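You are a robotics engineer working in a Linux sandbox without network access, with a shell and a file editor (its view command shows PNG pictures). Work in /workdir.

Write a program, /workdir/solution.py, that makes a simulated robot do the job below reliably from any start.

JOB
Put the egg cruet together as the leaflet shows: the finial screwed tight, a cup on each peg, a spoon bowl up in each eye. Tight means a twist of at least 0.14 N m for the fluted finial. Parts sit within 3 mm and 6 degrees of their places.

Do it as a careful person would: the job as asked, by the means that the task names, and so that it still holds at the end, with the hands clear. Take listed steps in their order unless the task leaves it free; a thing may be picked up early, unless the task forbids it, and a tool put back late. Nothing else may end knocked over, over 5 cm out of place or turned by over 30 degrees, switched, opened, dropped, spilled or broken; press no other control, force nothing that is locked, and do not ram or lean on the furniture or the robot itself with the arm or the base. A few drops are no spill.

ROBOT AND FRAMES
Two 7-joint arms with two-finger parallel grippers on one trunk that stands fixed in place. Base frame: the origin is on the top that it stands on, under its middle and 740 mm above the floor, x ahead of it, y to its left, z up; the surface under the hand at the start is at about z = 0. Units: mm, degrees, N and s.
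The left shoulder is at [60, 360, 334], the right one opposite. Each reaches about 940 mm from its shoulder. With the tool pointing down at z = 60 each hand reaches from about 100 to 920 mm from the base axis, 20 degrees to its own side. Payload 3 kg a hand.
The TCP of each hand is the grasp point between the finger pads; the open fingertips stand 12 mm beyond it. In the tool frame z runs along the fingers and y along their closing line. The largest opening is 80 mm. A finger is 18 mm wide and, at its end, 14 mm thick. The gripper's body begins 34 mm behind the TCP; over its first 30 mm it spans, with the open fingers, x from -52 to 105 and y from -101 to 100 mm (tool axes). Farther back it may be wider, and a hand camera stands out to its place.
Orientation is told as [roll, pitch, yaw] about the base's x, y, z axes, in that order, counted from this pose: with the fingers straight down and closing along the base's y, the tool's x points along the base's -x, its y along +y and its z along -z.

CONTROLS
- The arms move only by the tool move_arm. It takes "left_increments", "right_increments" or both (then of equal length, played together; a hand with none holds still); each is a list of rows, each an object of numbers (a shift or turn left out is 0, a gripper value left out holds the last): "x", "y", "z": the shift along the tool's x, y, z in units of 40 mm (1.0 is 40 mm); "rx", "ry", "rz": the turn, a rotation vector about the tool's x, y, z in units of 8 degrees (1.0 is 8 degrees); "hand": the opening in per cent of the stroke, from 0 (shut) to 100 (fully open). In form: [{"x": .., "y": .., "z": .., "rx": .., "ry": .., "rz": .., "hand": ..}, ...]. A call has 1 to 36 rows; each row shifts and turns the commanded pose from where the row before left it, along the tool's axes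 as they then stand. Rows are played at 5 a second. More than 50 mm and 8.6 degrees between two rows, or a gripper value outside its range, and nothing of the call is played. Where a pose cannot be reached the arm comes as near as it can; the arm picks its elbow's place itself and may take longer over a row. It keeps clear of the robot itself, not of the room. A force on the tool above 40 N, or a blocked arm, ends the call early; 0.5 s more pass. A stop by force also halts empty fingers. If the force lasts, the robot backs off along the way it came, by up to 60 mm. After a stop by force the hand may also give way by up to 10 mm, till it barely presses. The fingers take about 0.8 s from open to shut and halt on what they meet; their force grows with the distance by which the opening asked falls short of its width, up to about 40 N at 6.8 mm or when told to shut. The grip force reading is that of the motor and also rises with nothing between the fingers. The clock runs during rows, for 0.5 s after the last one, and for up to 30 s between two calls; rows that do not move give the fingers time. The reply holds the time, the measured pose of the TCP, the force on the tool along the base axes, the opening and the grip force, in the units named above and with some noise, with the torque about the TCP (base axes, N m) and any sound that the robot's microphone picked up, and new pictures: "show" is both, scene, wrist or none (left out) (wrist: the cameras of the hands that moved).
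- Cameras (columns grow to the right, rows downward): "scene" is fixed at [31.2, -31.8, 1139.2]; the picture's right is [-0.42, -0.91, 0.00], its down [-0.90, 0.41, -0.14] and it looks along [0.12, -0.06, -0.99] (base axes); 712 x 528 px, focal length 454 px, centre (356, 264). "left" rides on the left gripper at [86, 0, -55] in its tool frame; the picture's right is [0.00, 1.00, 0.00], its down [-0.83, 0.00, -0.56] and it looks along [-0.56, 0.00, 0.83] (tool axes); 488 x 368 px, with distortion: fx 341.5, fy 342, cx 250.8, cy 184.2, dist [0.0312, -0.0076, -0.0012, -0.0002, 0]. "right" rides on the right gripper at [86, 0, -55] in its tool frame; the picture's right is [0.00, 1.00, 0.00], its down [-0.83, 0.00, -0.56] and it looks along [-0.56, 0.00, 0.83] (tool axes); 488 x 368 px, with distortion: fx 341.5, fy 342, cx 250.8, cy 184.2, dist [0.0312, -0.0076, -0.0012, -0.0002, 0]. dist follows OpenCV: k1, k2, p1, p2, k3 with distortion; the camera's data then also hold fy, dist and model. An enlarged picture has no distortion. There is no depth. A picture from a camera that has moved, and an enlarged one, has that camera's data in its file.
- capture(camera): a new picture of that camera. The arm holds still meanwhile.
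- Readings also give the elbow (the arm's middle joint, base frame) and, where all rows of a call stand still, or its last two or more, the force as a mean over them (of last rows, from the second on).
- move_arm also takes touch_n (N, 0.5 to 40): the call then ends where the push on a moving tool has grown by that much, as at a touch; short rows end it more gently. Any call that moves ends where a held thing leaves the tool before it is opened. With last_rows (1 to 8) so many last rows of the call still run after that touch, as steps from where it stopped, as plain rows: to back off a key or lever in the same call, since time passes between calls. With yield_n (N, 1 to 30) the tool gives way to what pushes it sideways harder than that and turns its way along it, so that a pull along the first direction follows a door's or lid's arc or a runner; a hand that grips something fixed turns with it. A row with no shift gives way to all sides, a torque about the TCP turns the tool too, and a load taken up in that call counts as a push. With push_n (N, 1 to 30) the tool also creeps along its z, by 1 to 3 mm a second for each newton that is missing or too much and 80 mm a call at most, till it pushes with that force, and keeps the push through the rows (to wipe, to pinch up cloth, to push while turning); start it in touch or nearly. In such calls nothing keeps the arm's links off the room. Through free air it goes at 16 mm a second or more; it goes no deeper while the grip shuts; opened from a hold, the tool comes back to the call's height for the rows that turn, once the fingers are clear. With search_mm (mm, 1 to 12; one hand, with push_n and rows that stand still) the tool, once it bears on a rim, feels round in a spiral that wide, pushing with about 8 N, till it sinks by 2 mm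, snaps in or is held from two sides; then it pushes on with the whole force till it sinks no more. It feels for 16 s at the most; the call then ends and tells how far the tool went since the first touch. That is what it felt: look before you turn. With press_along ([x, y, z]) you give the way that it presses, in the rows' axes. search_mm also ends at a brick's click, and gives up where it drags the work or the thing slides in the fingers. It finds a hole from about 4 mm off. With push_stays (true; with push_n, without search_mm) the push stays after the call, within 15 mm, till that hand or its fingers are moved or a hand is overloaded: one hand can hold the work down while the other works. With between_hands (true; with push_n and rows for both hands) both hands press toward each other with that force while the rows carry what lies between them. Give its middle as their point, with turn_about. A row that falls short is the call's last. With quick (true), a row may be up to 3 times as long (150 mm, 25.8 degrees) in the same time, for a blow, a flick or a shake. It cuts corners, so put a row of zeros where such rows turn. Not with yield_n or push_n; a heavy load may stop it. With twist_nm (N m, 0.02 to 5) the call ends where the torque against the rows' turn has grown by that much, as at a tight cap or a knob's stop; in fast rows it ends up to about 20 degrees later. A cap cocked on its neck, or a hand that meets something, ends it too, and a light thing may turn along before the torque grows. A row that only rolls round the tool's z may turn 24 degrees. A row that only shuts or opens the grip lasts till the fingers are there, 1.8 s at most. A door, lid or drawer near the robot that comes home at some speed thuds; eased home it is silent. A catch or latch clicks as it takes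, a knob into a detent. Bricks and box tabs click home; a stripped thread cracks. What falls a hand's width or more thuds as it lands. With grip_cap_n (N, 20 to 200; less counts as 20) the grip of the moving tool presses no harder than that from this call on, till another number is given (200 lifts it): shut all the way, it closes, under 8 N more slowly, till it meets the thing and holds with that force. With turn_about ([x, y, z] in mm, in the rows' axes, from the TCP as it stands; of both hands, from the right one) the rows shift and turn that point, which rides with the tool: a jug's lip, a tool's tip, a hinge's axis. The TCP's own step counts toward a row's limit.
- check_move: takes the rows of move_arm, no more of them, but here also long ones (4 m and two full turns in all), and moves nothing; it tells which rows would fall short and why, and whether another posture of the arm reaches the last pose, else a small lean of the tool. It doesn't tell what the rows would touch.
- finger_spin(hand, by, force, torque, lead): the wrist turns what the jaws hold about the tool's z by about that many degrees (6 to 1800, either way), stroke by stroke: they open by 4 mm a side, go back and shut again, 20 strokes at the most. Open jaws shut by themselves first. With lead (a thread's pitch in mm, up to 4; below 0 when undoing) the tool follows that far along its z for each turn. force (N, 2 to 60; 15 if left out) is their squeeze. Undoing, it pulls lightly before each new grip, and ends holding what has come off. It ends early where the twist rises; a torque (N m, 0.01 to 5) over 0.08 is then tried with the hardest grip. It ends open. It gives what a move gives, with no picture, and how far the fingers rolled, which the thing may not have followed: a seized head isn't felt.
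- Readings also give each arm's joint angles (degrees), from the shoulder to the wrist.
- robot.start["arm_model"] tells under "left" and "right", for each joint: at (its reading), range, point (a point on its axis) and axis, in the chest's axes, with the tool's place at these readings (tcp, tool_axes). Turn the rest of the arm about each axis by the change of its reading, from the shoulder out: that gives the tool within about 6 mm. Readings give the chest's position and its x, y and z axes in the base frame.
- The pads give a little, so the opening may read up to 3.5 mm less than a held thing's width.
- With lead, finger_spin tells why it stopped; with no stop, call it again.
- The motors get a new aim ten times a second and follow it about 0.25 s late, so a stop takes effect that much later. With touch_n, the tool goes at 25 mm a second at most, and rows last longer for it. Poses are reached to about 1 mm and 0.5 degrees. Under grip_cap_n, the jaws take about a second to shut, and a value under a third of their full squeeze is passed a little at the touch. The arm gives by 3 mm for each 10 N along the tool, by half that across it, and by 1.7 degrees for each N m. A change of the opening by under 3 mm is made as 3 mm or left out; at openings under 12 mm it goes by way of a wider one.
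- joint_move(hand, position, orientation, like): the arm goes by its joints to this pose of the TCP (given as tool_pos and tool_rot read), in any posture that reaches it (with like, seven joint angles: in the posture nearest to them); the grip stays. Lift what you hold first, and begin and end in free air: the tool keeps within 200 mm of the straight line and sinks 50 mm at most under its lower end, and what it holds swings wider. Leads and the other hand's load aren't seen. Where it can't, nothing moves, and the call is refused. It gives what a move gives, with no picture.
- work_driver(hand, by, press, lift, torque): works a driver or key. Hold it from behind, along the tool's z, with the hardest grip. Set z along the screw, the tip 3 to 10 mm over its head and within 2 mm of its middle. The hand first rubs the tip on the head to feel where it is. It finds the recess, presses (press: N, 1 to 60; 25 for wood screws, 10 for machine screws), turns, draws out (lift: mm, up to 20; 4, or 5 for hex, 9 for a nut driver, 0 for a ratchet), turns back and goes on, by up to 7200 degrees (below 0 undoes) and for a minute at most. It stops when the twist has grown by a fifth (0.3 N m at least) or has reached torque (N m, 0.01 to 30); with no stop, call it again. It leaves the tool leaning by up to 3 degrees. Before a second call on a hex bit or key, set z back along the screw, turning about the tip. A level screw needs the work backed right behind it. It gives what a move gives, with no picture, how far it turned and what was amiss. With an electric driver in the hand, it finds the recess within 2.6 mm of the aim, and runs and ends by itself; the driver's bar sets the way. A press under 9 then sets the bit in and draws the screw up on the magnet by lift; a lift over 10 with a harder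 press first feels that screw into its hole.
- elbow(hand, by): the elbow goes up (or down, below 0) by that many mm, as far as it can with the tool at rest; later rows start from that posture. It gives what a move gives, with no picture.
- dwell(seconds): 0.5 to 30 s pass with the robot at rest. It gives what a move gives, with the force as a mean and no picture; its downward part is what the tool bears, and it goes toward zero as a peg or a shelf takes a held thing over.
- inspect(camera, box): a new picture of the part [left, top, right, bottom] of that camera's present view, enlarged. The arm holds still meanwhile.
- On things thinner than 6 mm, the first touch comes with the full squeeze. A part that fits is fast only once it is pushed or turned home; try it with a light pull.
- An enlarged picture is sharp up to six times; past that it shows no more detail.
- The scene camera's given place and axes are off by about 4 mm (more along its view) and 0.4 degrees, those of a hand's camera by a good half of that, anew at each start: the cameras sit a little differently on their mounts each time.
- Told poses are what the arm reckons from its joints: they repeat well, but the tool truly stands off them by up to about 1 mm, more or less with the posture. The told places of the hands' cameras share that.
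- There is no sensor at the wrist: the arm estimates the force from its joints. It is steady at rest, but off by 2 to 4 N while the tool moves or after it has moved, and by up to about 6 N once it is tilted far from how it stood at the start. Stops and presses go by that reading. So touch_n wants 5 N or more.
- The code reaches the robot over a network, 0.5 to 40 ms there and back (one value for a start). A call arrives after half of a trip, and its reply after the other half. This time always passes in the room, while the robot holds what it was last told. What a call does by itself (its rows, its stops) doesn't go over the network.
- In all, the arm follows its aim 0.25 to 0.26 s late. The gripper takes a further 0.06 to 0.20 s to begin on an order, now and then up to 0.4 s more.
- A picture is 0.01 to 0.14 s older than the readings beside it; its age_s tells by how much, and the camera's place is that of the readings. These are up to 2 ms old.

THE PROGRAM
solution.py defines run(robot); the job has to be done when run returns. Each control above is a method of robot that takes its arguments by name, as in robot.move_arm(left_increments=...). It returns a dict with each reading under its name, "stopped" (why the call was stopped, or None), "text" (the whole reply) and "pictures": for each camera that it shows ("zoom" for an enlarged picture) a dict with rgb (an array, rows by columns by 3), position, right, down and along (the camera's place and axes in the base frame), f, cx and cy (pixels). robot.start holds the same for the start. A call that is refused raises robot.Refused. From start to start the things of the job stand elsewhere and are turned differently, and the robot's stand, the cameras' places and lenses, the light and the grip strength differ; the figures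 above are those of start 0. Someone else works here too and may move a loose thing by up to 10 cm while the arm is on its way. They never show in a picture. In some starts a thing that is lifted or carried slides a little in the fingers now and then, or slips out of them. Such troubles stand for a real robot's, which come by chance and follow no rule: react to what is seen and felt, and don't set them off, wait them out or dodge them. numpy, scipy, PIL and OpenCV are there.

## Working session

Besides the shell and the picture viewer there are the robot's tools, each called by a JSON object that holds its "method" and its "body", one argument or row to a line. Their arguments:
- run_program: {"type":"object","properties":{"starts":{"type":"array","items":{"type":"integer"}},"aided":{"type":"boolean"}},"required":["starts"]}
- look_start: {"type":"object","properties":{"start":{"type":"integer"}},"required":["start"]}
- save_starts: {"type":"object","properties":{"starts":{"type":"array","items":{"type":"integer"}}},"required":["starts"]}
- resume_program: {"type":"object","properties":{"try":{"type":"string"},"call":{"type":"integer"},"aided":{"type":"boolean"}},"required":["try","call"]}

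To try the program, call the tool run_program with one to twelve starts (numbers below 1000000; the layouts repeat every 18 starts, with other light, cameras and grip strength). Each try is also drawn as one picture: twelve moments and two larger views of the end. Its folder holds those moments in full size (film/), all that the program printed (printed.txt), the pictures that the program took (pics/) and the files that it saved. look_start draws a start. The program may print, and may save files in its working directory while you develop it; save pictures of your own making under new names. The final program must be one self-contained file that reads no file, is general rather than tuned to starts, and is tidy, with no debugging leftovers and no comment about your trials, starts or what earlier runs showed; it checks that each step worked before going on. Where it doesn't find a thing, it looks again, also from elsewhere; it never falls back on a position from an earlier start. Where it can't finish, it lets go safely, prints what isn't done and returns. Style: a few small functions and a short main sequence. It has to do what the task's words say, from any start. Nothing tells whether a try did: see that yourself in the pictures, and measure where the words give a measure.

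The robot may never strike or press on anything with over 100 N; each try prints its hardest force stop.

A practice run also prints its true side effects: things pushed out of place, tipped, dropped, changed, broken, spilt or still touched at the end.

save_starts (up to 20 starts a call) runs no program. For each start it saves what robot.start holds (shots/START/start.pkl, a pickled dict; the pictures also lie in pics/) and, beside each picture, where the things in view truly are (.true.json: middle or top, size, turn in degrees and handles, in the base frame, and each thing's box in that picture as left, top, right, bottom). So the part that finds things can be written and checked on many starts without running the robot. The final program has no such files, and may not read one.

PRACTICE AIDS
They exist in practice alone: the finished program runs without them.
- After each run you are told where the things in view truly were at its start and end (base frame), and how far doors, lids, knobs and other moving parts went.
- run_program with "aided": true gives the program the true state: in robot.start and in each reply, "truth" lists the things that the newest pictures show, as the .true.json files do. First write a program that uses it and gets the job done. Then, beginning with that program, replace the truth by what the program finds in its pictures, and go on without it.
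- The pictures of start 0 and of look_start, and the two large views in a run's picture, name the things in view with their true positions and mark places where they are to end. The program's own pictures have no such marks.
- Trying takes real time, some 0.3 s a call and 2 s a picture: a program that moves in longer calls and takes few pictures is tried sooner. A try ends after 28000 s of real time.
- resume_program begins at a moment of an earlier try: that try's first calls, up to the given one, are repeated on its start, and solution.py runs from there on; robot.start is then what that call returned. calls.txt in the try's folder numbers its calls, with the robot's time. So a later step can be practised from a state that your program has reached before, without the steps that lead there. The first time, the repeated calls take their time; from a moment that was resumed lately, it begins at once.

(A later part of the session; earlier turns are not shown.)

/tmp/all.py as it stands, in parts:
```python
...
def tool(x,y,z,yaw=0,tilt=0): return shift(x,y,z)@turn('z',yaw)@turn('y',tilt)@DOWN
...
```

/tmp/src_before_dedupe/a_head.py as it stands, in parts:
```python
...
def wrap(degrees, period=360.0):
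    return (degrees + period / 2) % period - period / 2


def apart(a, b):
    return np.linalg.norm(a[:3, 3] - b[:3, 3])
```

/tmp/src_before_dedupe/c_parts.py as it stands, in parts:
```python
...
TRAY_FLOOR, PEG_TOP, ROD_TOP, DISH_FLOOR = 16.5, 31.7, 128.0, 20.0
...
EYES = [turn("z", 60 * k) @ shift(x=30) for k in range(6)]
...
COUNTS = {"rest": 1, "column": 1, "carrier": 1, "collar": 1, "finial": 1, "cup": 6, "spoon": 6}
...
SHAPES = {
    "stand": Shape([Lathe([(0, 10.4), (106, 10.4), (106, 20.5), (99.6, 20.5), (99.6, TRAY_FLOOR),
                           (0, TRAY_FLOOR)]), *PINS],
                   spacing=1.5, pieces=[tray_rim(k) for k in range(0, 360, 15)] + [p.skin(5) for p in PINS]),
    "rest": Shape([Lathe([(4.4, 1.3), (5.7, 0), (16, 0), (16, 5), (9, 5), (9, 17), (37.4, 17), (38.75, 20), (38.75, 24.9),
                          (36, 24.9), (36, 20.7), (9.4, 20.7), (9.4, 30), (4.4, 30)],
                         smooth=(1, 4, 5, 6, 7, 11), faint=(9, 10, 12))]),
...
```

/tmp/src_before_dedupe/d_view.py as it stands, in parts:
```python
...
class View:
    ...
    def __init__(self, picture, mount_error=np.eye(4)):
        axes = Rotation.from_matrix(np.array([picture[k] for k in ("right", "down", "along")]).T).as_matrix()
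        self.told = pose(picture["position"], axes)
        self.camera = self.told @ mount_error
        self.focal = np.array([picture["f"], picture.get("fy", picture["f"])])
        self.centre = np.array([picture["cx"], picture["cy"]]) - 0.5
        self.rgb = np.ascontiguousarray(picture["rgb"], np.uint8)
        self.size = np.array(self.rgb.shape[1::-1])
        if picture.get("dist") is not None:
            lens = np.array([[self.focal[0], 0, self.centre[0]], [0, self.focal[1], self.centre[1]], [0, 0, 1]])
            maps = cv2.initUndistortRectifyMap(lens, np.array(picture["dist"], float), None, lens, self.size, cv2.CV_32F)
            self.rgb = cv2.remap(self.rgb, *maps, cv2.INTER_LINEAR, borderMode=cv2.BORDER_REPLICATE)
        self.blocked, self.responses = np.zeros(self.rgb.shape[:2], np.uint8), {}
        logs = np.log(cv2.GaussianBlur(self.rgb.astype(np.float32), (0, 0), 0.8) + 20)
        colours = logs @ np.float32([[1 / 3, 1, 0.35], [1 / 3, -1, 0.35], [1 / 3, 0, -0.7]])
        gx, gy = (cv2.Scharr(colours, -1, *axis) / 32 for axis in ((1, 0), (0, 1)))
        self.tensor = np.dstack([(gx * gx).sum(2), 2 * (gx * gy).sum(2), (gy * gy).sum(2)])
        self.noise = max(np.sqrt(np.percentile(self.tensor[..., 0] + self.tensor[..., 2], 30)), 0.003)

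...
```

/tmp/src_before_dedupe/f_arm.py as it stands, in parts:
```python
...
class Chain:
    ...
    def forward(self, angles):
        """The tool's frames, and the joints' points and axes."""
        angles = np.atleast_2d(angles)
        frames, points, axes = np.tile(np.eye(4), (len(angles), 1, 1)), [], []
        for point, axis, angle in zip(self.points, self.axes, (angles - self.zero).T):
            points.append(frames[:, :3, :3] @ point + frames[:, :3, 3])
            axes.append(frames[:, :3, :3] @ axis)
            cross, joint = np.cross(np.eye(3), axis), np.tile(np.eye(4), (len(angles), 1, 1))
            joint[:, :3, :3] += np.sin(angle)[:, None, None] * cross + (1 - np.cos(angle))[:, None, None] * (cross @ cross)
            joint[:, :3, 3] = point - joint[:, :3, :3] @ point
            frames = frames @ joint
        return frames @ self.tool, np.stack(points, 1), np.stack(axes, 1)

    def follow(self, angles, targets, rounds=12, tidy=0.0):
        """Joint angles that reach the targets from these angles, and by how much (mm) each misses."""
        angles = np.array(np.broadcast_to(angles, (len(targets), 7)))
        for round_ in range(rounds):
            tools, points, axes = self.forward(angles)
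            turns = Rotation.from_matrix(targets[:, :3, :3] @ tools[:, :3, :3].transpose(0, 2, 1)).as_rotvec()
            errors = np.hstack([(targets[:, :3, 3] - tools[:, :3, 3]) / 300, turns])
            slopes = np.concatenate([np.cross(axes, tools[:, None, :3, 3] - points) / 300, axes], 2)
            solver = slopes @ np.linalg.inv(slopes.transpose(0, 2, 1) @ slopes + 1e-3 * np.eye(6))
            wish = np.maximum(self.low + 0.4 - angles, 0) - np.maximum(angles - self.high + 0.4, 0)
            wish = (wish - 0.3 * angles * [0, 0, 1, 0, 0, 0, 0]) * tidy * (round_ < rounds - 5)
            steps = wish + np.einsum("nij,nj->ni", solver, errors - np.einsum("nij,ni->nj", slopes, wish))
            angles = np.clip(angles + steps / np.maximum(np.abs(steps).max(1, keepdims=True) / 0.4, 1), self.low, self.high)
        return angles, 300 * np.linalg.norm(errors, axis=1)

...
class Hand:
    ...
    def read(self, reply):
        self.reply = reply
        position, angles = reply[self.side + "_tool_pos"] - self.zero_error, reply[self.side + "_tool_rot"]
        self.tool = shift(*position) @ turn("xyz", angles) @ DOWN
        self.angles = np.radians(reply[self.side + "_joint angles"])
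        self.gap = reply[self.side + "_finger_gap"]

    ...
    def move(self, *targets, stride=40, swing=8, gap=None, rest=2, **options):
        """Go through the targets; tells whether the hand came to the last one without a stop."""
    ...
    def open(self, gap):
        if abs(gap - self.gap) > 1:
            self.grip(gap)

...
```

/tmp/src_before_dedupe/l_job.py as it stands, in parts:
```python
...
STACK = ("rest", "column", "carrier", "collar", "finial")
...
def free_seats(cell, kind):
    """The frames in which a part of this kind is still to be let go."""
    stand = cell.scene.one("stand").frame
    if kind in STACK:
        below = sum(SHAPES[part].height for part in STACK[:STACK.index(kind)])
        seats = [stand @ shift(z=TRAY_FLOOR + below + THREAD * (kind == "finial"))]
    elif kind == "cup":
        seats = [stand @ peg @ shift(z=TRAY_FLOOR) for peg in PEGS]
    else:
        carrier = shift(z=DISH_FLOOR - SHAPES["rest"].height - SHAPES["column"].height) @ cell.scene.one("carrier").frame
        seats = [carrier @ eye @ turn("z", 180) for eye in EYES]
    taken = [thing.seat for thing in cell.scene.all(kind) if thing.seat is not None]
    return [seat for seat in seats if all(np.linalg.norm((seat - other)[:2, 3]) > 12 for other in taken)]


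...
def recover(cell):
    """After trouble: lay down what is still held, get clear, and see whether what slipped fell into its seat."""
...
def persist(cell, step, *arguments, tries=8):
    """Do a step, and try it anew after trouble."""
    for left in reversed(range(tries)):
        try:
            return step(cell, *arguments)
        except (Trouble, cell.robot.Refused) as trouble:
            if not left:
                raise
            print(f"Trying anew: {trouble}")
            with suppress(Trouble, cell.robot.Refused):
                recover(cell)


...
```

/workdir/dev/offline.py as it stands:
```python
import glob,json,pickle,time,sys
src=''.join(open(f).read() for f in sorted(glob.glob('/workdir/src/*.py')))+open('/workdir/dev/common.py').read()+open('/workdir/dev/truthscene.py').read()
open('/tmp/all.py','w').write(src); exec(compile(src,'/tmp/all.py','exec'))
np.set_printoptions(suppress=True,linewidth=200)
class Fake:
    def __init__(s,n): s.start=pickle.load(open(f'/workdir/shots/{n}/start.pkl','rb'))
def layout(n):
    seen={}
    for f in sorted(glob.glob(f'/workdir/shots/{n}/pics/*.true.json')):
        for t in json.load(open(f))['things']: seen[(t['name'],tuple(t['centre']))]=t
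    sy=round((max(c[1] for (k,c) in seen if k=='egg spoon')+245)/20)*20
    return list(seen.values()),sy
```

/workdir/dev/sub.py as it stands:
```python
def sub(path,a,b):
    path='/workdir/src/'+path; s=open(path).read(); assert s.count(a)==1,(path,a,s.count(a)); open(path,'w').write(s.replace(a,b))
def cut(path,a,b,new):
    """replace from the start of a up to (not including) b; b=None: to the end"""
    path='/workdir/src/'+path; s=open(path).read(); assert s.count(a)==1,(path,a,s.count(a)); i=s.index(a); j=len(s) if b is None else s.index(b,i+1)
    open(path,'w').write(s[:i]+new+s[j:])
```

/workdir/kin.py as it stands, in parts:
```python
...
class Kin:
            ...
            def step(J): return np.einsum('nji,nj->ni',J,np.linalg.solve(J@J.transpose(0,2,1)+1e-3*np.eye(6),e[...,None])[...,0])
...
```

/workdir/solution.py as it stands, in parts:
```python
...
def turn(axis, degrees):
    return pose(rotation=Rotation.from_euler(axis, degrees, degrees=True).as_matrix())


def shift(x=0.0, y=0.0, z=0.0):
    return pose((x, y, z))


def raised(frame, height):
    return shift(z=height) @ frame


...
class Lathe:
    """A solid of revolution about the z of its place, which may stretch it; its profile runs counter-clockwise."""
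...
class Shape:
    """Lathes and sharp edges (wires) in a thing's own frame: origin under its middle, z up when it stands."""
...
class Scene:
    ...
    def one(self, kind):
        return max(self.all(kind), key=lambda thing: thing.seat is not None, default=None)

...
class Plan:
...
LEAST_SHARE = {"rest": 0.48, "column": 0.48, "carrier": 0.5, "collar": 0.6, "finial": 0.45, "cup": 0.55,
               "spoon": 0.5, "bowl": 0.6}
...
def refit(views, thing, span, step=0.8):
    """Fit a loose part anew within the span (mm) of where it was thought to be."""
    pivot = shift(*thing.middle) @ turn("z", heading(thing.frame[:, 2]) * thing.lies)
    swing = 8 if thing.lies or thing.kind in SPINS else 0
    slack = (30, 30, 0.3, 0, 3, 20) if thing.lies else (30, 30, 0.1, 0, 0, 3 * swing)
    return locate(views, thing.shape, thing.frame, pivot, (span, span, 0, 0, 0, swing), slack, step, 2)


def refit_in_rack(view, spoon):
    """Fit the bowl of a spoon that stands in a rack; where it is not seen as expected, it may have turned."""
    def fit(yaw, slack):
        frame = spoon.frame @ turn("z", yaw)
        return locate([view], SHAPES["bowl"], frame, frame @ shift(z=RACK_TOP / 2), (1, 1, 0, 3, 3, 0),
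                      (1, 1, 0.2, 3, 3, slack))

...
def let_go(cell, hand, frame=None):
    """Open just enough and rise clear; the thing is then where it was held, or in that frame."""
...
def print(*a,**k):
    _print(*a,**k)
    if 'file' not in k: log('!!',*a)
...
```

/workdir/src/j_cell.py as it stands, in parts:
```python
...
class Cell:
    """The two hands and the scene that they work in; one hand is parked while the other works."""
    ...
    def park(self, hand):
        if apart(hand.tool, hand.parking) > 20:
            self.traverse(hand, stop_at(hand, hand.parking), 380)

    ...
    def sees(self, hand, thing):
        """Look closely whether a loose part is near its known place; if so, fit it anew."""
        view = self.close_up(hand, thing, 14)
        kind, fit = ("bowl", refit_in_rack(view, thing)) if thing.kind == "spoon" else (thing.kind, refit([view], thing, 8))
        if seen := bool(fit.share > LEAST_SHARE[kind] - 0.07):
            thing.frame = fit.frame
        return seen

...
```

```bash
cd /workdir && cat dev/debug.py dev/sub.py && cat dev/data.py && awk 'length > 120 {print FILENAME": "FNR": "length}' src/*.py; cat /tmp/t66.py
```

```text
# ---- dev only: logging wrappers
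import re, pickle, time, sys, functools, traceback
from PIL import Image
LOG=open('log.txt','w',buffering=1); STATE={'n':0,'t':0.0,'calls':0,'pic':0}
def log(*a): print('[%d %.0fs]'%(STATE['calls'],STATE['t']),*a,file=LOG)
def P(F): return '(%.1f %.1f %.1f) ln %.1f'%(*F[:3,3],lean(F))
def desc(T): return '(%d %d %d) yaw %d tilt %d'%(*T[:3,3],heading(np.cross(T[:3,1],UP)),np.degrees(np.arcsin(T[2,0])))
def overlay(name,view,shape,frames):
    im=view.rgb.copy(); im[view.blocked>0]=im[view.blocked>0]*0.75
    for F,cols in zip(frames,(((80,120,255),(80,120,255)),((255,255,0),(255,0,0)))[-len(frames):]):
        pts,dd=placed_outline(view,shape,F); w=view.nearest_edges(pts,dd,max(1,0.3*view.scale(pts.mean(0))))[2]
        for (x,y),ww in zip(view.project(pts).round().astype(int),w):
            if 0<=x<im.shape[1] and 0<=y<im.shape[0]: im[y,x]=cols[int(ww<.4)]
    Image.fromarray(im[::-1,::-1]).save('o%03d_%s.png'%(STATE['calls'],name))
    d={k:v for k,v in view.__dict__.items() if k not in('responses','tensor')}
    pickle.dump((d,frames),open('o%03d_%s.pkl'%(STATE['calls'],name),'wb'))
_locate=locate
def locate(views,shape,frame,pivot,*a,**k):
    fit=_locate(views,shape,frame,pivot,*a,**k); f=sys._getframe(1); who=f.f_code.co_name
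    if who=='refit': who=f.f_back.f_code.co_name
    if who=='fit':
        if a[1][-1]>5: return fit
        who='sees'
    if who=="sees" and "look_over" in [x.name for x in traceback.extract_stack()[-6:]] and fit.share>0.45: return fit
    if who not in('identify','calibrate','<listcomp>'):
        kind=[n for n in SHAPES if SHAPES[n] is shape][0]
        log(' ',who,kind,'d',untwist(inverse(pivot)@fit.frame@inverse(frame)@pivot).round(1),'share %.2f shown %.2f ev %.0f'%(fit.share,fit.shown,fit.evidence),P(fit.frame))
        overlay(who+'_'+kind,views[-1],shape,[frame,fit.frame])
    return fit
_refine=refine
def refine(views,shape,frame,pivot,*a,**k):
    fit=_refine(views,shape,frame,pivot,*a,**k)
    if sys._getframe(1).f_code.co_name=='see_held': log('  usual d',untwist(inverse(pivot)@fit.frame@inverse(frame)@pivot).round(1),'share %.2f ev %.0f'%(fit.share,fit.evidence))
    return fit
def logged(owner,name,fmt):
    f=getattr(owner,name) if owner else globals()[name]
    @functools.wraps(f)
    def g(*a,**k):
        t=time.process_time(); r=f(*a,**k)
        try: s=fmt(r,*a)
        except Exception as e: s='logfail %r'%e
        if s: log(name,s,'cpu %.0f'%(time.process_time()-t))
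        return r
    setattr(owner,name,g) if owner else globals().__setitem__(name,g)
logged(None,'identify',lambda r,v,sc,p,*a:r and '%s -> %s'%(p[:2].round(),(r.kind,r.middle.round(1).tolist(),round(lean(r.frame)))))
logged(None,'calibrate',lambda r,*a:'%s %s'%(untwist(r[0]).round(1),P(r[1])))
logged(None,'choose_plan',lambda p,*a:'none' if p is None else '%s %s %s cost %.1f | %s -> %s'%(p.thing.kind,p.thing.middle.round(),p.hand.side,p.cost,desc(p.pick.tool),desc(p.place.tool)))
logged(None,'lower',lambda r,h,g,c:'%s dz %.1f'%(r,(h.tool@h.hold)[2,3]-g[2,3]))
logged(None,'make_room',lambda r,*a:'done')
logged(None,'tighten',lambda r,*a:'done')
logged(None,'take',lambda r,c,p:'gap %.1f'%p.hand.gap)
logged(Scene,'drop',lambda r,s,*t:t and str([(x.kind,x.middle.round().tolist()) for x in t]))
_print=print
def print(*a,**k):
    _print(*a,**k)
    if 'file' not in k: log('!!',*a)
def instrument(robot):
    for name in('move_arm','capture','inspect','check_move','joint_move','finger_spin','dwell'):
        def mk(f,name):
            def g(**k):
                r=f(**k); STATE['calls']+=1; STATE['t']=r.get('time',STATE['t']) or STATE['t']; s='left' if 'left_increments' in k or k.get('hand')=='left' else 'right'
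                if r.get('stopped') or r.get('sound') or (name=='move_arm' and 'out of reach' in r['text']):
                    log('  *',name,re.sub(r'the commanded pose.*|the force on the tool |stopped in ','',r.get('stopped') or 'reach')[:90],r.get('sound') or '',r[s+'_tool_pos'],'F',r[s+'_ft_force'],'gap',r[s+'_finger_gap'])
                return r
            return g
        setattr(robot,name,mk(getattr(robot,name),name))
_run=run
def run(robot):
    np.set_printoptions(suppress=True,linewidth=200); instrument(robot); t=time.time()
    try: _run(robot)
    finally: log('END real %.0f cpu %.0f'%(time.time()-t,time.process_time()))
logged(None,'ways_to_socket',lambda r,*a:'%s seen %s'%(r[0].round(2),r[1].round(2)))
logged(None,'gauge_spoon',lambda r,c,h,s:desc(h.tool)+' '+P(h.tool@h.hold))
logged(None,'finial_gap',lambda r,*a:'%.1f'%r)
logged(Cell,'approach',lambda r,c,h,s,*a:not r and 'refused %s %s'%(h.side,desc(s.tool)))
def sub(path,a,b):
    path='/workdir/src/'+path; s=open(path).read(); assert s.count(a)==1,(path,a,s.count(a)); open(path,'w').write(s.replace(a,b))
def cut(path,a,b,new):
    """replace from the start of a up to (not including) b; b=None: to the end"""
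    path='/workdir/src/'+path; s=open(path).read(); assert s.count(a)==1,(path,a,s.count(a)); i=s.index(a); j=len(s) if b is None else s.index(b,i+1)
    open(path,'w').write(s[:i]+new+s[j:])
exec(open('/workdir/dev/offline.py').read())
sys.path.insert(0,'/workdir'); from mont import mont
def surveys(which=None):
    for f in sorted(glob.glob('/workdir/runs/02[12]_start*/survey.pkl')):
        n=int(f.split('start')[1].split('/')[0])
        if which is None or n in which: yield n,pickle.load(open(f,'rb'))
def mkview(d,shot):
    tag,p,T,q,g=shot; v=View(p,d['err']); v.tool=v.told@inverse(d['mount'])
    for box in corners(finger_boxes(g)): v.block(apply(v.tool,box),0.7*v.scale(v.tool[:3,3]))
    return v
def draw(im,v,shape,frame,col=(0,255,255)):
    pts,_=placed_outline(v,shape,frame)
    for x,y in v.project(pts).round().astype(int):
        if 0<=x<im.shape[1] and 0<=y<im.shape[0]: im[y,x]=col
    return im
def bgr(v): return np.ascontiguousarray(v.rgb[...,::-1])
def pic(path):
    d=json.load(open(path+'.json')); d['rgb']=np.array(Image.open(path+'.png').convert('RGB')); return d
def saved(path):
    d,frames=pickle.load(open(path,'rb'))
    v=View(dict(rgb=d['rgb'],right=d['told'][:3,0],down=d['told'][:3,1],along=d['told'][:3,2],position=d['told'][:3,3],f=d['focal'][0],fy=d['focal'][1],cx=d['centre'][0]+.5,cy=d['centre'][1]+.5))
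    v.camera,v.blocked,v.tool=d['camera'],d['blocked'].copy(),d.get('tool'); return v,frames
def crop(v,c,r,items=(),size=360):
    p=v.project(np.array(c,float)); r=v.scale(np.array(c,float))*r; z=size/(2*r)
    im=cv2.warpAffine(bgr(v),np.array([[z,0,-(p[0]-r)*z],[0,z,-(p[1]-r)*z]]),(size,size),flags=cv2.INTER_CUBIC)
    for shape,F in items:
        pts,dd=placed_outline(v,shape,F); w=v.nearest_edges(pts,dd,max(1,.3*v.scale(pts.mean(0))))[2]
        for (x,y),ww in zip((v.project(pts)-(p-r))*z,w): cv2.circle(im,(int(x+.5),int(y+.5)),1,(0,255,255) if ww>.4 else (0,0,255),-1)
    return im
src/c_parts.py: 62: 122
src/d_view.py: 19: 121
src/f_arm.py: 60: 123
src/f_arm.py: 77: 124
src/j_cell.py: 166: 124
src/l_job.py: 19: 121
src/l_job.py: 195: 122
exec(open('/workdir/dev/data.py').read())
RESTING['rest']=(0,180)
v0,fr=saved('/workdir/runs/038_start113/o158_seen_in_seat_rest.pkl'); err=inverse(v0.told)@v0.camera
sc=Scene(); st=shift(355,-20,9); sc.things=[Thing('stand',st),Thing('board',st)]
P=np.array([368,31,41.]); ims=[]; n=0
for f in sorted(glob.glob('/workdir/runs/038_start113/pics/*.json')):
    if int(f.split('/')[-1][:3])<0 or 'true' in f: continue
    d=json.load(open(f))
    if 'position' not in d: continue
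    ax=np.array([d[k] for k in('right','down','along')]).T; loc=(P-d['position'])@ax; px=loc[:2]/loc[2]*d['f']+[d['cx'],d['cy']]
    if d['f']>600 and loc[2]>330 and (abs(px-[244,184])<[140,110]).all():
        v=View(pic(f[:-5]),err); hide(v,sc.things,5); t=Thing('rest',shift(368,31,25.5)@resting('rest',180)); g=refit([v],t,4)
        c=v.ground(np.array([244,184.]),41); r=identify(v,sc,c)
        print(f[-16:],c.round(),g.frame[:3,3].round(1),round(lean(g.frame)),'%.2f %.2f %.0f'%(g.share,g.shown,g.evidence),r and (r.kind,r.middle.round(),lean(r.frame)),flush=True)
        ims.append(crop(v,P,60,[(t.shape,g.frame)],330)); n+=1
        if n>=10: break
mont(ims,'/workdir/v/m.png',5)
```

```bash
cd /workdir && ls runs | tail -30; grep -il "not in the fingers" runs/*/log.txt | head -30; for f in $(grep -il "not in the fingers" runs/*/printed.txt); do echo "== $f"; grep -i "Trying anew\|Giving up" $f | cut -c1-140 | head -8; done
```

```text
032_start66
032_start67
033_start59
033_start61
034_start62
034_start64
034_start66
034_start67
035_start68
035_start70
035_start71
035_start85
036_start103
036_start73
036_start74
036_start76
036_start78
036_start88
037_start106
037_start81
037_start83
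037_start87
037_start91
038_start105
038_start109
038_start110
038_start113
038_start120
038_start99
039_start113
runs/025_start36/log.txt
runs/025_start37/log.txt
runs/025_start38/log.txt
runs/026_start36/log.txt
runs/034_start67/log.txt
runs/035_start68/log.txt
runs/035_start71/log.txt
runs/036_start103/log.txt
runs/038_start113/log.txt
runs/038_start120/log.txt
== runs/025_start36/printed.txt
== runs/025_start37/printed.txt
== runs/025_start38/printed.txt
== runs/026_start36/printed.txt
Trying anew: the right hand did not get through: out of reach
Trying anew: the right hand did not get through: out of reach
Trying anew: the right hand did not get through: out of reach
Trying anew: the right hand did not get through: out of reach
Trying anew: the right hand did not get through: out of reach
Trying anew: the cup is not in the fingers (opening 31.1 mm)
Trying anew: the right hand did not get through: out of reach
Trying anew: the right hand did not get through: out of reach
== runs/034_start67/printed.txt
Trying anew: the carrier is not in the fingers (opening 0.0 mm)
Trying anew: no loose cup was found
Trying anew: no loose cup was found
Trying anew: no loose cup was found
Trying anew: no loose cup was found
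Trying anew: no loose cup was found
Trying anew: no loose cup was found
Trying anew: no loose cup was found
== runs/035_start68/printed.txt
Trying anew: the column is not in the fingers (opening 6.7 mm)
Trying anew: there is no way to place the collar as it is held
Trying anew: there is no way to place the collar as it is held
== runs/035_start71/printed.txt
Trying anew: the cup is not in the fingers (opening 31.5 mm)
== runs/036_start103/printed.txt
Trying anew: the carrier is not in the fingers (opening 0.0 mm)
== runs/038_start113/printed.txt
Trying anew: the rest is not in the fingers (opening 9.0 mm)
Trying anew: the rest is not in the fingers (opening 0.0 mm)
Trying anew: no loose rest was found
Trying anew: no loose rest was found
Trying anew: no loose rest was found
Trying anew: no loose rest was found
Trying anew: no loose rest was found
Giving up: no loose rest was found. Not done: rest, column, carrier, collar, finial, tightening, cup, cup, cup, cup, cup, cup, spoon, spoon,
== runs/038_start120/printed.txt
Trying anew: the rest is not in the fingers (opening 2.2 mm)
```

```bash
cd /workdir && grep -n "" runs/038_start113/log.txt | sed -n 18,70p | cut -c1-220; for r in 034_start67 036_start103 035_start68 035_start71 038_start120; do echo "== $r"; grep -B6 -A3 "not in the fingers" runs/$r/log.txt | cut -c1-200; done
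```

```text
18:[111 237s] choose_plan rest [450. 141.  24.] left cost 4.0 | (450 138 45) yaw -90 tilt 51 -> (356 -22 61) yaw -59 tilt 51 cpu 2
19:[113 238s]   sees rest d [-0.3 -0.9  0.1  0.  -0.  -0. ] share 0.85 shown 0.74 ev 172 (449.9 139.8 9.1) ln 0.0
20:[121 250s]   * move_arm row 4 (left hand): the held thing left the tool;   [450.2, 138.6, 71.2] F [1.1, 1.7, -0.6] gap 9.0
21:[121 250s] !! Trying anew: the rest is not in the fingers (opening 9.0 mm)
22:[124 255s] drop [('rest', [450.0, 140.0, 50.0])] cpu 0
23:[130 260s] identify [452. 140.] -> ('rest', [452.2, 139.9, 24.1], 0) cpu 2
24:[140 276s] choose_plan rest [452. 140.  24.] left cost 4.0 | (452 137 45) yaw -90 tilt 52 -> (356 -22 61) yaw -59 tilt 51 cpu 2
25:[142 277s]   sees rest d [-0.4 -0.1  0.   0.  -0.  -0. ] share 0.85 shown 0.74 ev 176 (451.8 139.8 9.1) ln 0.0
26:[150 289s] take gap 17.4 cpu 0
27:[152 294s]   * move_arm row 17 (left hand): the held thing left the tool;   [356.2, -21.8, 220.6] F [1.4, 3.5, -0.7] gap 4.7
28:[154 295s] !! Trying anew: the rest is not in the fingers (opening 0.0 mm)
29:[158 299s]   seen_in_seat rest d [ 1.3 -2.2 -0.   0.   0.1  0. ] share 0.04 shown 0.92 ev -122 (356.6 -22.4 25.5) ln 0.1
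30:[162 305s]   seen_in_seat rest d [ 0.2 -0.1 -0.  -0.   0.1  0. ] share 0.05 shown 1.00 ev -139 (355.4 -20.3 25.5) ln 0.1
31:[166 310s]   seen_in_seat rest d [-2.1  1.3  0.  -0.  -0.  -0. ] share 0.04 shown 1.00 ev -142 (353.2 -18.9 25.5) ln 0.0
32:[170 318s]   seen_in_seat rest d [ 1.1  0.3 -0.   0.   0.   0. ] share 0.02 shown 1.00 ev -150 (356.4 -19.9 25.5) ln 0.0
33:[170 318s] drop [('rest', [355.0, -20.0, 40.0])] cpu 0
34:[293 550s] !! Trying anew: no loose rest was found
35:[342 663s] !! Trying anew: no loose rest was found
36:[400 771s] !! Trying anew: no loose rest was found
37:[456 894s] !! Trying anew: no loose rest was found
38:[506 1011s] !! Trying anew: no loose rest was found
39:[567 1119s] !! Giving up: no loose rest was found. Not done: rest, column, carrier, collar, finial, tightening, cup, cup, cup, cup, cup, cup, spoon, spoon, spoon, spoon, spoon, spoon.
40:[571 1142s] END real 1563 cpu 569
== 034_start67
[154 278s]   usual d [-0.1 -0.1 -0.  -0.   0.1 -0.1] share 0.77 ev 57
[154 278s]   see_held column d [-0.1 -0.3 -0.1 -0.1  0.  -0.3] share 0.87 shown 0.73 ev 70 (355.1 -20.7 153.5) ln 0.7
[158 287s] lower True dz -0.3 cpu 0
[162 292s]   seen_in_seat column d [ 0.9 -0.5 -0.3  0.2  0.   0. ] share 0.65 shown 1.00 ev 56 (355.0 -21.6 55.2) ln 0.2
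[171 308s] choose_plan carrier [ 462. -215.   17.] left cost 1.4 | (460 -216 25) yaw -148 tilt 37 -> (356 -21 111) yaw -29 tilt 38 cpu 1
[172 308s]   sees carrier d [ 0.3  0.8  0.1 -0.  -0.   0. ] share 0.80 shown 1.00 ev 445 (462.0 -214.6 9.1) ln 0.0
[178 319s] !! Trying anew: the carrier is not in the fingers (opening 0.0 mm)
[180 322s] drop [('carrier', [462.0, -214.0, 17.0])] cpu 0
[185 327s] identify [ 415. -266.] -> ('carrier', [421.3, -254.9, 17.0], 0) cpu 2
[203 358s]   sees finial d [-0.7 -3.3  0.1 -0.   0.3 -0.8] share 0.42 shown 1.00 ev 33 (400.2 -177.2 21.9) ln 89.9
== 036_start103
[184 335s]   usual d [ 0.1  0.1 -0.   0.  -0.8  0. ] share 0.85 ev 46
[184 335s]   see_held column d [ 0.2  0.1 -0.1 -0.  -0.9  0. ] share 0.86 shown 0.53 ev 47 (354.7 -20.1 153.5) ln 1.1
[188 344s] lower True dz -0.4 cpu 0
[192 349s]   seen_in_seat column d [-0.9 -0.1 -0.4  0.1 -0.1  0. ] share 0.69 shown 1.00 ev 62 (354.7 -18.8 55.1) ln 0.1
[201 364s] choose_plan carrier [ 464. -214.   17.] left cost 1.4 | (462 -214 25) yaw -148 tilt 38 -> (356 -20 111) yaw -30 tilt 38 cpu 1
[202 364s]   sees carrier d [ 1.2  0.4  0.   0.  -0.   0. ] share 0.70 shown 1.00 ev 349 (464.8 -213.2 9.0) ln 0.0
[207 375s] !! Trying anew: the carrier is not in the fingers (opening 0.0 mm)
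[209 379s] drop [('carrier', [464.0, -214.0, 17.0])] cpu 0
[214 384s] identify [ 409. -248.] -> ('carrier', [409.3, -241.0, 17.0], 0) cpu 2
[230 412s] identify [ 19. 188.] -> ('cup', [30.1, 192.9, 27.0], 0) cpu 2
== 035_start68
[155 285s]   see_held column d [0.5 0.  0.8 0.  0.2 0. ] share 0.82 shown 0.47 ev 36 (393.2 61.6 28.7) ln 0.5
[159 290s]   * move_arm row 6 (left hand): changed by as much as was asked;   [395.4, 59.3, 34.6] F [0.9, 0.1, 1.8] gap 22.4
[162 295s] make_room done cpu 10
[174 310s] choose_plan column [395.  60.  29.] left cost 1.3 | (396 57 32) yaw -60 tilt 52 -> (356 -121 79) yaw -59 tilt 52 cpu 1
[176 312s]   sees column d [-0.2  0.4  0.  -0.  -0.  -0. ] share 0.79 shown 1.00 ev 77 (394.9 60.5 8.6) ln 0.4
[182 321s]   * move_arm row 4 (left hand): the held thing left the tool;   [395.0, 59.0, 57.9] F [0.6, -0.7, -0.2] gap 6.7
[182 321s] !! Trying anew: the column is not in the fingers (opening 6.7 mm)
[185 326s] drop [('column', [394.0, 60.0, 53.0])] cpu 0
[191 331s] identify [404.  50.] -> ('column', [409.9, 33.0, 20.7], 91) cpu 2
[207 361s] choose_plan column [410.  33.  21.] right cost 0.8 | (411 30 27) yaw 119 tilt -21 -> (358 -113 78) yaw 60 tilt 70 cpu 1
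== 035_start71
[426 824s]   see_held cup d [-1.4  0.1  1.4 -0.2  1.1 -0.1] share 0.78 shown 0.59 ev 92 (419.1 17.5 55.5) ln 1.4
[430 831s] lower True dz -1.8 cpu 0
[434 835s]   seen_in_seat cup d [-0.  -0.2 -0.5  0.1  0.6  0.1] share 0.82 shown 1.00 ev 163 (419.9 17.2 25.0) ln 0.6
[449 868s] choose_plan cup [373. 313.  36.] left cost 0.3 | (375 313 60) yaw 0 tilt 38 -> (288 -58 76) yaw -135 tilt 38 cpu 1
[451 870s]   sees cup d [ 0.  -0.8 -0.   0.   0.   0. ] share 0.86 shown 1.00 ev 167 (373.2 312.3 9.0) ln 0.0
[459 882s]   * move_arm row 4 (left hand): the held thing left the tool;   [375.6, 311.7, 85.6] F [1.1, -4.0, -0.3] gap 31.5
[459 882s] !! Trying anew: the cup is not in the fingers (opening 31.5 mm)
[462 886s] drop [('cup', [373.0, 312.0, 61.0])] cpu 0
[467 890s] identify [377. 304.] -> ('cup', [372.9, 311.3, 36.0], 0) cpu 2
[478 904s] choose_plan cup [373. 311.  36.] left cost 0.3 | (374 311 60) yaw 0 tilt 38 -> (288 -58 76) yaw -135 tilt 38 cpu 1
== 038_start120
[83 177s] identify [531. 201.] -> ('cup', [552.4, 205.2, 19.4], 84) cpu 3
[84 177s] identify [451.  35.] -> ('rest', [450.2, 40.3, 24.1], 0) cpu 3
[85 177s] identify [450. 142.] -> ('cup', [457.4, 145.9, 36.0], 0) cpu 3
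[94 199s] choose_plan rest [450.  40.  24.] left cost 3.8 | (450 37 45) yaw -75 tilt 51 -> (356 -121 61) yaw -59 tilt 52 cpu 2
[96 200s]   sees rest d [ 0.9  0.1  0.  -0.  -0.  -0. ] share 0.86 shown 0.78 ev 186 (451.1 40.3 9.1) ln 0.0
[104 212s]   * move_arm row 4 (left hand): the held thing left the tool;   [450.5, 38.8, 70.7] F [-2.4, -1.5, 0.3] gap 2.2
[104 212s] !! Trying anew: the rest is not in the fingers (opening 2.2 mm)
[107 217s] drop [('rest', [451.0, 41.0, 49.0])] cpu 0
[112 222s] identify [450.  39.] -> ('rest', [449.9, 39.6, 24.1], 0) cpu 2
[121 236s] choose_plan rest [450.  40.  24.] left cost 3.8 | (450 37 45) yaw -75 tilt 52 -> (356 -121 61) yaw -59 tilt 52 cpu 2
```

```bash
cd /workdir && cat > /tmp/e1.py <<'EOF'
exec(open('/workdir/dev/sub.py').read())
sub('c_parts.py','''    "rest": Shape([Lathe([(4.4, 1.3), (5.7, 0), (16, 0), (16, 5), (9, 5), (9, 17), (37.4, 17), (38.75, 20), (38.75, 24.9),
                          (36, 24.9), (36, 20.7), (9.4, 20.7), (9.4, 30), (4.4, 30)],''','''    "rest": Shape([Lathe([(4.4, 1.3), (5.7, 0), (16, 0), (16, 5), (9, 5), (9, 17), (37.4, 17), (38.75, 20),
                          (38.75, 24.9), (36, 24.9), (36, 20.7), (9.4, 20.7), (9.4, 30), (4.4, 30)],''')
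sub('d_view.py','''            maps = cv2.initUndistortRectifyMap(lens, np.array(picture["dist"], float), None, lens, self.size, cv2.CV_32F)
''','''            distortion = np.array(picture["dist"], float)
            maps = cv2.initUndistortRectifyMap(lens, distortion, None, lens, self.size, cv2.CV_32F)
''')
sub('f_arm.py','''            joint[:, :3, :3] += np.sin(angle)[:, None, None] * cross + (1 - np.cos(angle))[:, None, None] * (cross @ cross)
''','''            sine, cosine = np.sin(angle)[:, None, None], np.cos(angle)[:, None, None]
            joint[:, :3, :3] += sine * cross + (1 - cosine) * (cross @ cross)
''')
sub('f_arm.py','''            angles = np.clip(angles + steps / np.maximum(np.abs(steps).max(1, keepdims=True) / 0.4, 1), self.low, self.high)
''','''            steps /= np.maximum(np.abs(steps).max(1, keepdims=True) / 0.4, 1)
            angles = np.clip(angles + steps, self.low, self.high)
''')
sub('j_cell.py','''        kind, fit = ("bowl", refit_in_rack(view, thing)) if thing.kind == "spoon" else (thing.kind, refit([view], thing, 8))
        if seen := bool(fit.share > LEAST_SHARE[kind] - 0.07):''','''        fit = refit_in_rack(view, thing) if thing.kind == "spoon" else refit([view], thing, 8)
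        if seen := bool(fit.share > LEAST_SHARE["bowl" if thing.kind == "spoon" else thing.kind] - 0.07):''')
sub('l_job.py','''        carrier = shift(z=DISH_FLOOR - SHAPES["rest"].height - SHAPES["column"].height) @ cell.scene.one("carrier").frame
        seats = [carrier @ eye @ turn("z", 180) for eye in EYES]''','''        depth = SHAPES["rest"].height + SHAPES["column"].height - DISH_FLOOR
        seats = [raised(cell.scene.one("carrier").frame, -depth) @ eye @ turn("z", 180) for eye in EYES]''')
sub('l_job.py','''        except (Trouble, cell.robot.Refused) as trouble:
            if not left:
                raise
            print(f"Trying anew: {trouble}")
            with suppress(Trouble, cell.robot.Refused):
                recover(cell)''','''        except Exception as trouble:
            if not left:
                raise
            print(f"Trying anew: {trouble}")
            with suppress(Exception):
                recover(cell)''')
cut('l_job.py','def run(robot):',None,'''def get_clear(cell):
    """Empty the hand, on a free spot or else right below, and take it out of the way."""
    hand = cell.active
    for _ in range(2):
        with suppress(Exception):
            if hand.held:
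                recover(cell)
    with suppress(Exception):
        if hand.held:
            hand.move(raised(hand.tool, -hand.tool[2, 3]), stride=10, touch_n=6)
            let_go(cell, hand)
        hand.move(raised(hand.tool, np.clip(220 - hand.tool[2, 3], 0, 200)), stride=20)
        cell.park(hand)


def run(robot):
    cell = Cell(robot)
    steps = [("finding the parts", Cell.set_up), *[(kind, put_in_place, kind) for kind in STACK],
             ("tightening the finial", tighten),
             *[(kind, put_in_place, kind) for kind in ("cup", "spoon") for _ in range(COUNTS[kind])]]
    try:
        while steps:
            persist(cell, *steps[0][1:])
            steps.pop(0)
    except Exception as trouble:
        print(f"Giving up: {trouble}. Not done: {', '.join(step[0] for step in steps)}.")
    get_clear(cell)
''')
EOF
python3 /tmp/e1.py && cat > build.sh <<'EOF'
#!/bin/bash
# usage: build.sh [extra files]; src/*.py then the extras
cd /workdir; python3 - "$@" <<'PY'
import glob,sys
parts=[open(f).read().strip('\n') for f in sorted(glob.glob('src/*.py'))+sys.argv[1:]]
open('solution.py','w').write('\n\n\n'.join(parts)+'\n')
PY
python3 -m py_compile solution.py
EOF
./build.sh && awk 'length > 120 {print FILENAME": "FNR": "length}' solution.py; python3 -m pyflakes solution.py 2>&1 | head; python3 - <<'EOF'
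import re,ast
s=open('/workdir/solution.py').read()
t=ast.parse(s)
names=set()
for n in ast.walk(t):
    if isinstance(n,(ast.FunctionDef,ast.ClassDef)): names.add(n.name)
for n in t.body:
    if isinstance(n,ast.Assign):
        for x in ast.walk(n.targets[0]):
            if isinstance(x,ast.Name): names.add(x.id)
print([n for n in names if len(re.findall(r'\b'+n+r'\b',s))<2])
EOF
cat dev/offline.py
```

```text
python3.13: No module named pyflakes
['wrap']
import glob,json,pickle,time,sys
src=''.join(open(f).read() for f in sorted(glob.glob('/workdir/src/*.py')))+open('/workdir/dev/common.py').read()+open('/workdir/dev/truthscene.py').read()
open('/tmp/all.py','w').write(src); exec(compile(src,'/tmp/all.py','exec'))
np.set_printoptions(suppress=True,linewidth=200)
class Fake:
    def __init__(s,n): s.start=pickle.load(open(f'/workdir/shots/{n}/start.pkl','rb'))
def layout(n):
    seen={}
    for f in sorted(glob.glob(f'/workdir/shots/{n}/pics/*.true.json')):
        for t in json.load(open(f))['things']: seen[(t['name'],tuple(t['centre']))]=t
    sy=round((max(c[1] for (k,c) in seen if k=='egg spoon')+245)/20)*20
    return list(seen.values()),sy
```

```bash
cd /workdir && tail -45 src/l_job.py && grep -n "wrap(" -r dev/*.py src/*.py | head; awk 'length > 120 {print FILENAME": "FNR": "length}' solution.py; cat dev/truthscene.py | head -40; cat /tmp/t34.py
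```

```text
    turned = locate([view], carrier.shape, carrier.frame, carrier.frame, (0, 0, 0, 0, 0, 28), (0.7, 0.7, 0.5, 0, 0, 20))
    if turned.share > LEAST_SHARE["carrier"] - 0.1:
        carrier.frame = shift(*carrier.frame[:3, 3]) @ turn("z", heading(turned.frame[:, 0]))
    return (fit.frame - finial.seat)[2, 3] + THREAD


def tighten(cell):
    """Screw the finial down until it takes the torque; where it binds too high up, ease it back first."""
    finial = cell.scene.one("finial")
    for torque in TORQUES:
        if spin_finial(cell, 1500, torque):
            if min(finial_gap(cell), THREAD - apart(finial.frame, finial.seat)) < 2.5:
                finial.frame = raised(finial.seat, -THREAD)
                return
            spin_finial(cell, -400, 0.3)
    raise Trouble("the finial is not tight")


def get_clear(cell):
    """Empty the hand, on a free spot or else right below, and take it out of the way."""
    hand = cell.active
    for _ in range(2):
        with suppress(Exception):
            if hand.held:
                recover(cell)
    with suppress(Exception):
        if hand.held:
            hand.move(raised(hand.tool, -hand.tool[2, 3]), stride=10, touch_n=6)
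            let_go(cell, hand)
        hand.move(raised(hand.tool, np.clip(220 - hand.tool[2, 3], 0, 200)), stride=20)
        cell.park(hand)


def run(robot):
    cell = Cell(robot)
    steps = [("finding the parts", Cell.set_up), *[(kind, put_in_place, kind) for kind in STACK],
             ("tightening the finial", tighten),
             *[(kind, put_in_place, kind) for kind in ("cup", "spoon") for _ in range(COUNTS[kind])]]
    try:
        while steps:
            persist(cell, *steps[0][1:])
            steps.pop(0)
    except Exception as trouble:
        print(f"Giving up: {trouble}. Not done: {', '.join(step[0] for step in steps)}.")
    get_clear(cell)
src/a_head.py:77:def wrap(degrees, period=360.0):


KINDS={'spoon rest':'rest','cream column':'column','spoon carrier':'carrier','black collar':'collar','fluted finial':'finial','plated egg cup':'cup','egg spoon':'spoon'}
def truth_scene(H,truth,sy,ly=None):
    sc=Scene()
    sc.things+=[Thing('board',shift(355,sy,9)),Thing('stand',shift(355,sy,9)),Thing('leaflet',shift(531,sy if ly is None else ly,0))]
    sc.things+=[Thing('spoon',shift(355,sy,9)@h) for h in RACK_HOLES]
    for t in truth:
        k=KINDS.get(t['name'])
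        if k and k!='spoon':
            c=np.array(t['centre']); hh=SHAPES[k].height
            if t['tilt']<10: F=shift(c[0],c[1],t['foot_top_z'][0])@turn('z',t['yaw']+90)
            else: F=shift(*c)@turn('z',t['yaw']+t.get('off',-90))@turn('y',t['tilt'])@shift(z=-hh/2)
            sc.things.append(Thing(k,F))
    return sc
exec(open('/workdir/dev/data.py').read())
def desc(T): return '(%d %d %d) yaw %d tilt %d'%(*T[:3,3],heading(np.cross(T[:3,1],UP)),np.degrees(np.arcsin(T[2,0])))
Cell.approach=lambda *a,**k:True
def take(cell,plan): cell.plan=plan; print('  take',plan.thing.kind,plan.thing.middle.round(),plan.hand.side,'%.1f'%plan.cost,'w',plan.grip.width,desc(plan.pick.tool),'->',desc(plan.place.tool),np.degrees(plan.pick.angles).round())
def set_down(cell,hand,frames): cell.plan.thing.frame=cell.plan.place.tool@cell.plan.hold
Cell.search=Cell.survey=Cell.look_over=lambda *a:None
for pos in eval(sys.argv[1]):
    cell=Cell(Fake(13)); truth,sy=layout(13); sc=cell.scene=truth_scene(None,truth,sy); t0=time.time()
    sc.things=[t for t in sc.things if t.kind not in RESTING]
    for k in STACK:
        t=Thing(k,np.eye(4)); sc.things.append(t); t.frame=t.seat=free_seats(cell,k)[0]
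    sc.things.append(Thing('cup',shift(*pos,0)))
    print(pos)
    try: fetch(cell,'cup')
    except Trouble as e: print(e)
    print('  %.0fs'%(time.time()-t0),flush=True)
```

```bash
cd /workdir && python3 - <<'EOF'
exec(open('/workdir/dev/sub.py').read())
cut('a_head.py','def wrap(','def apart(','')
EOF
grep -H "left the tool" runs/*/log.txt runs/*/calls.txt runs/*/printed.txt 2>/dev/null | cut -c1-200; head -5 runs/038_start113/calls.txt; sed -n 148,156p runs/038_start113/calls.txt | cut -c1-250
```

```text
runs/023_start29/log.txt:[244 486s]   * move_arm stopped in row 5 (left hand): the held thing left the tool; the commanded pose is now the measured one  [326.2, 186.3, 189.1] F [-0.3, 2.1, 0.5] gap 0.
runs/023_start29/log.txt:[244 486s] !! column: the left hand did not get through: stopped in row 5 (left hand): the held thing left the tool; the commanded pose is now the measured one
runs/026_start36/log.txt:[205 514s]   * move_arm row 4 (right hand): the held thing left the tool;   [131.6, 157.4, 76.1] F [-1.8, -0.8, -1.1] gap 31.1
runs/035_start68/log.txt:[182 321s]   * move_arm row 4 (left hand): the held thing left the tool;   [395.0, 59.0, 57.9] F [0.6, -0.7, -0.2] gap 6.7
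runs/035_start71/log.txt:[459 882s]   * move_arm row 4 (left hand): the held thing left the tool;   [375.6, 311.7, 85.6] F [1.1, -4.0, -0.3] gap 31.5
runs/037_start83/log.txt:[450 866s]   * move_arm row 11 (right hand): the held thing left the tool;   [248.7, 61.6, 112.5] F [-0.9, -2.0, -3.0] gap 30.4
runs/037_start83/log.txt:[450 866s] !! Trying anew: the right hand did not get through: stopped in row 11 (right hand): the held thing left the tool; the commanded pose is now the measured one
runs/037_start87/log.txt:[552 1063s]   * move_arm row 6 (right hand): the held thing left the tool;   [238.1, 300.6, 181.6] F [-4.0, 1.1, 0.7] gap 20.6
runs/037_start87/log.txt:[552 1063s] !! Trying anew: the right hand did not get through: stopped in row 6 (right hand): the held thing left the tool; the commanded pose is now the measured one
runs/038_start113/log.txt:[121 250s]   * move_arm row 4 (left hand): the held thing left the tool;   [450.2, 138.6, 71.2] F [1.1, 1.7, -0.6] gap 9.0
runs/038_start113/log.txt:[152 294s]   * move_arm row 17 (left hand): the held thing left the tool;   [356.2, -21.8, 220.6] F [1.4, 3.5, -0.7] gap 4.7
runs/038_start120/log.txt:[104 212s]   * move_arm row 4 (left hand): the held thing left the tool;   [450.5, 38.8, 70.7] F [-2.4, -1.5, 0.3] gap 2.2
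runs/023_start29/printed.txt:column: the left hand did not get through: stopped in row 5 (left hand): the held thing left the tool; the commanded pose is now the measured one
runs/037_start83/printed.txt:Trying anew: the right hand did not get through: stopped in row 11 (right hand): the held thing left the tool; the commanded pose is now the measured one
runs/037_start87/printed.txt:Trying anew: the right hand did not get through: stopped in row 6 (right hand): the held thing left the tool; the commanded pose is now the measured one
runs/039_start113/printed.txt:lift [450.0, 138.9, 70.9] gap 0.0 grip 21.4 F [0.4, 1.0, 0.2] stopped in row 4 (left hand): the held thing left the tool; the commanded pose is now the measured one
1 0.2 s check_move
2 3.5 s move_arm
3 5.1 s move_arm
4 5.1 s check_move
5 7.8 s move_arm
148 286.4 s move_arm
149 287.9 s move_arm
150 289.2 s move_arm
151 289.6 s check_move
152 293.5 s move_arm
153 295.0 s move_arm
154 295.0 s check_move
155 296.3 s move_arm
156 297.6 s move_arm
```

```bash
cd /workdir && ./build.sh dev/debug.py
```

```text
(no output)
```

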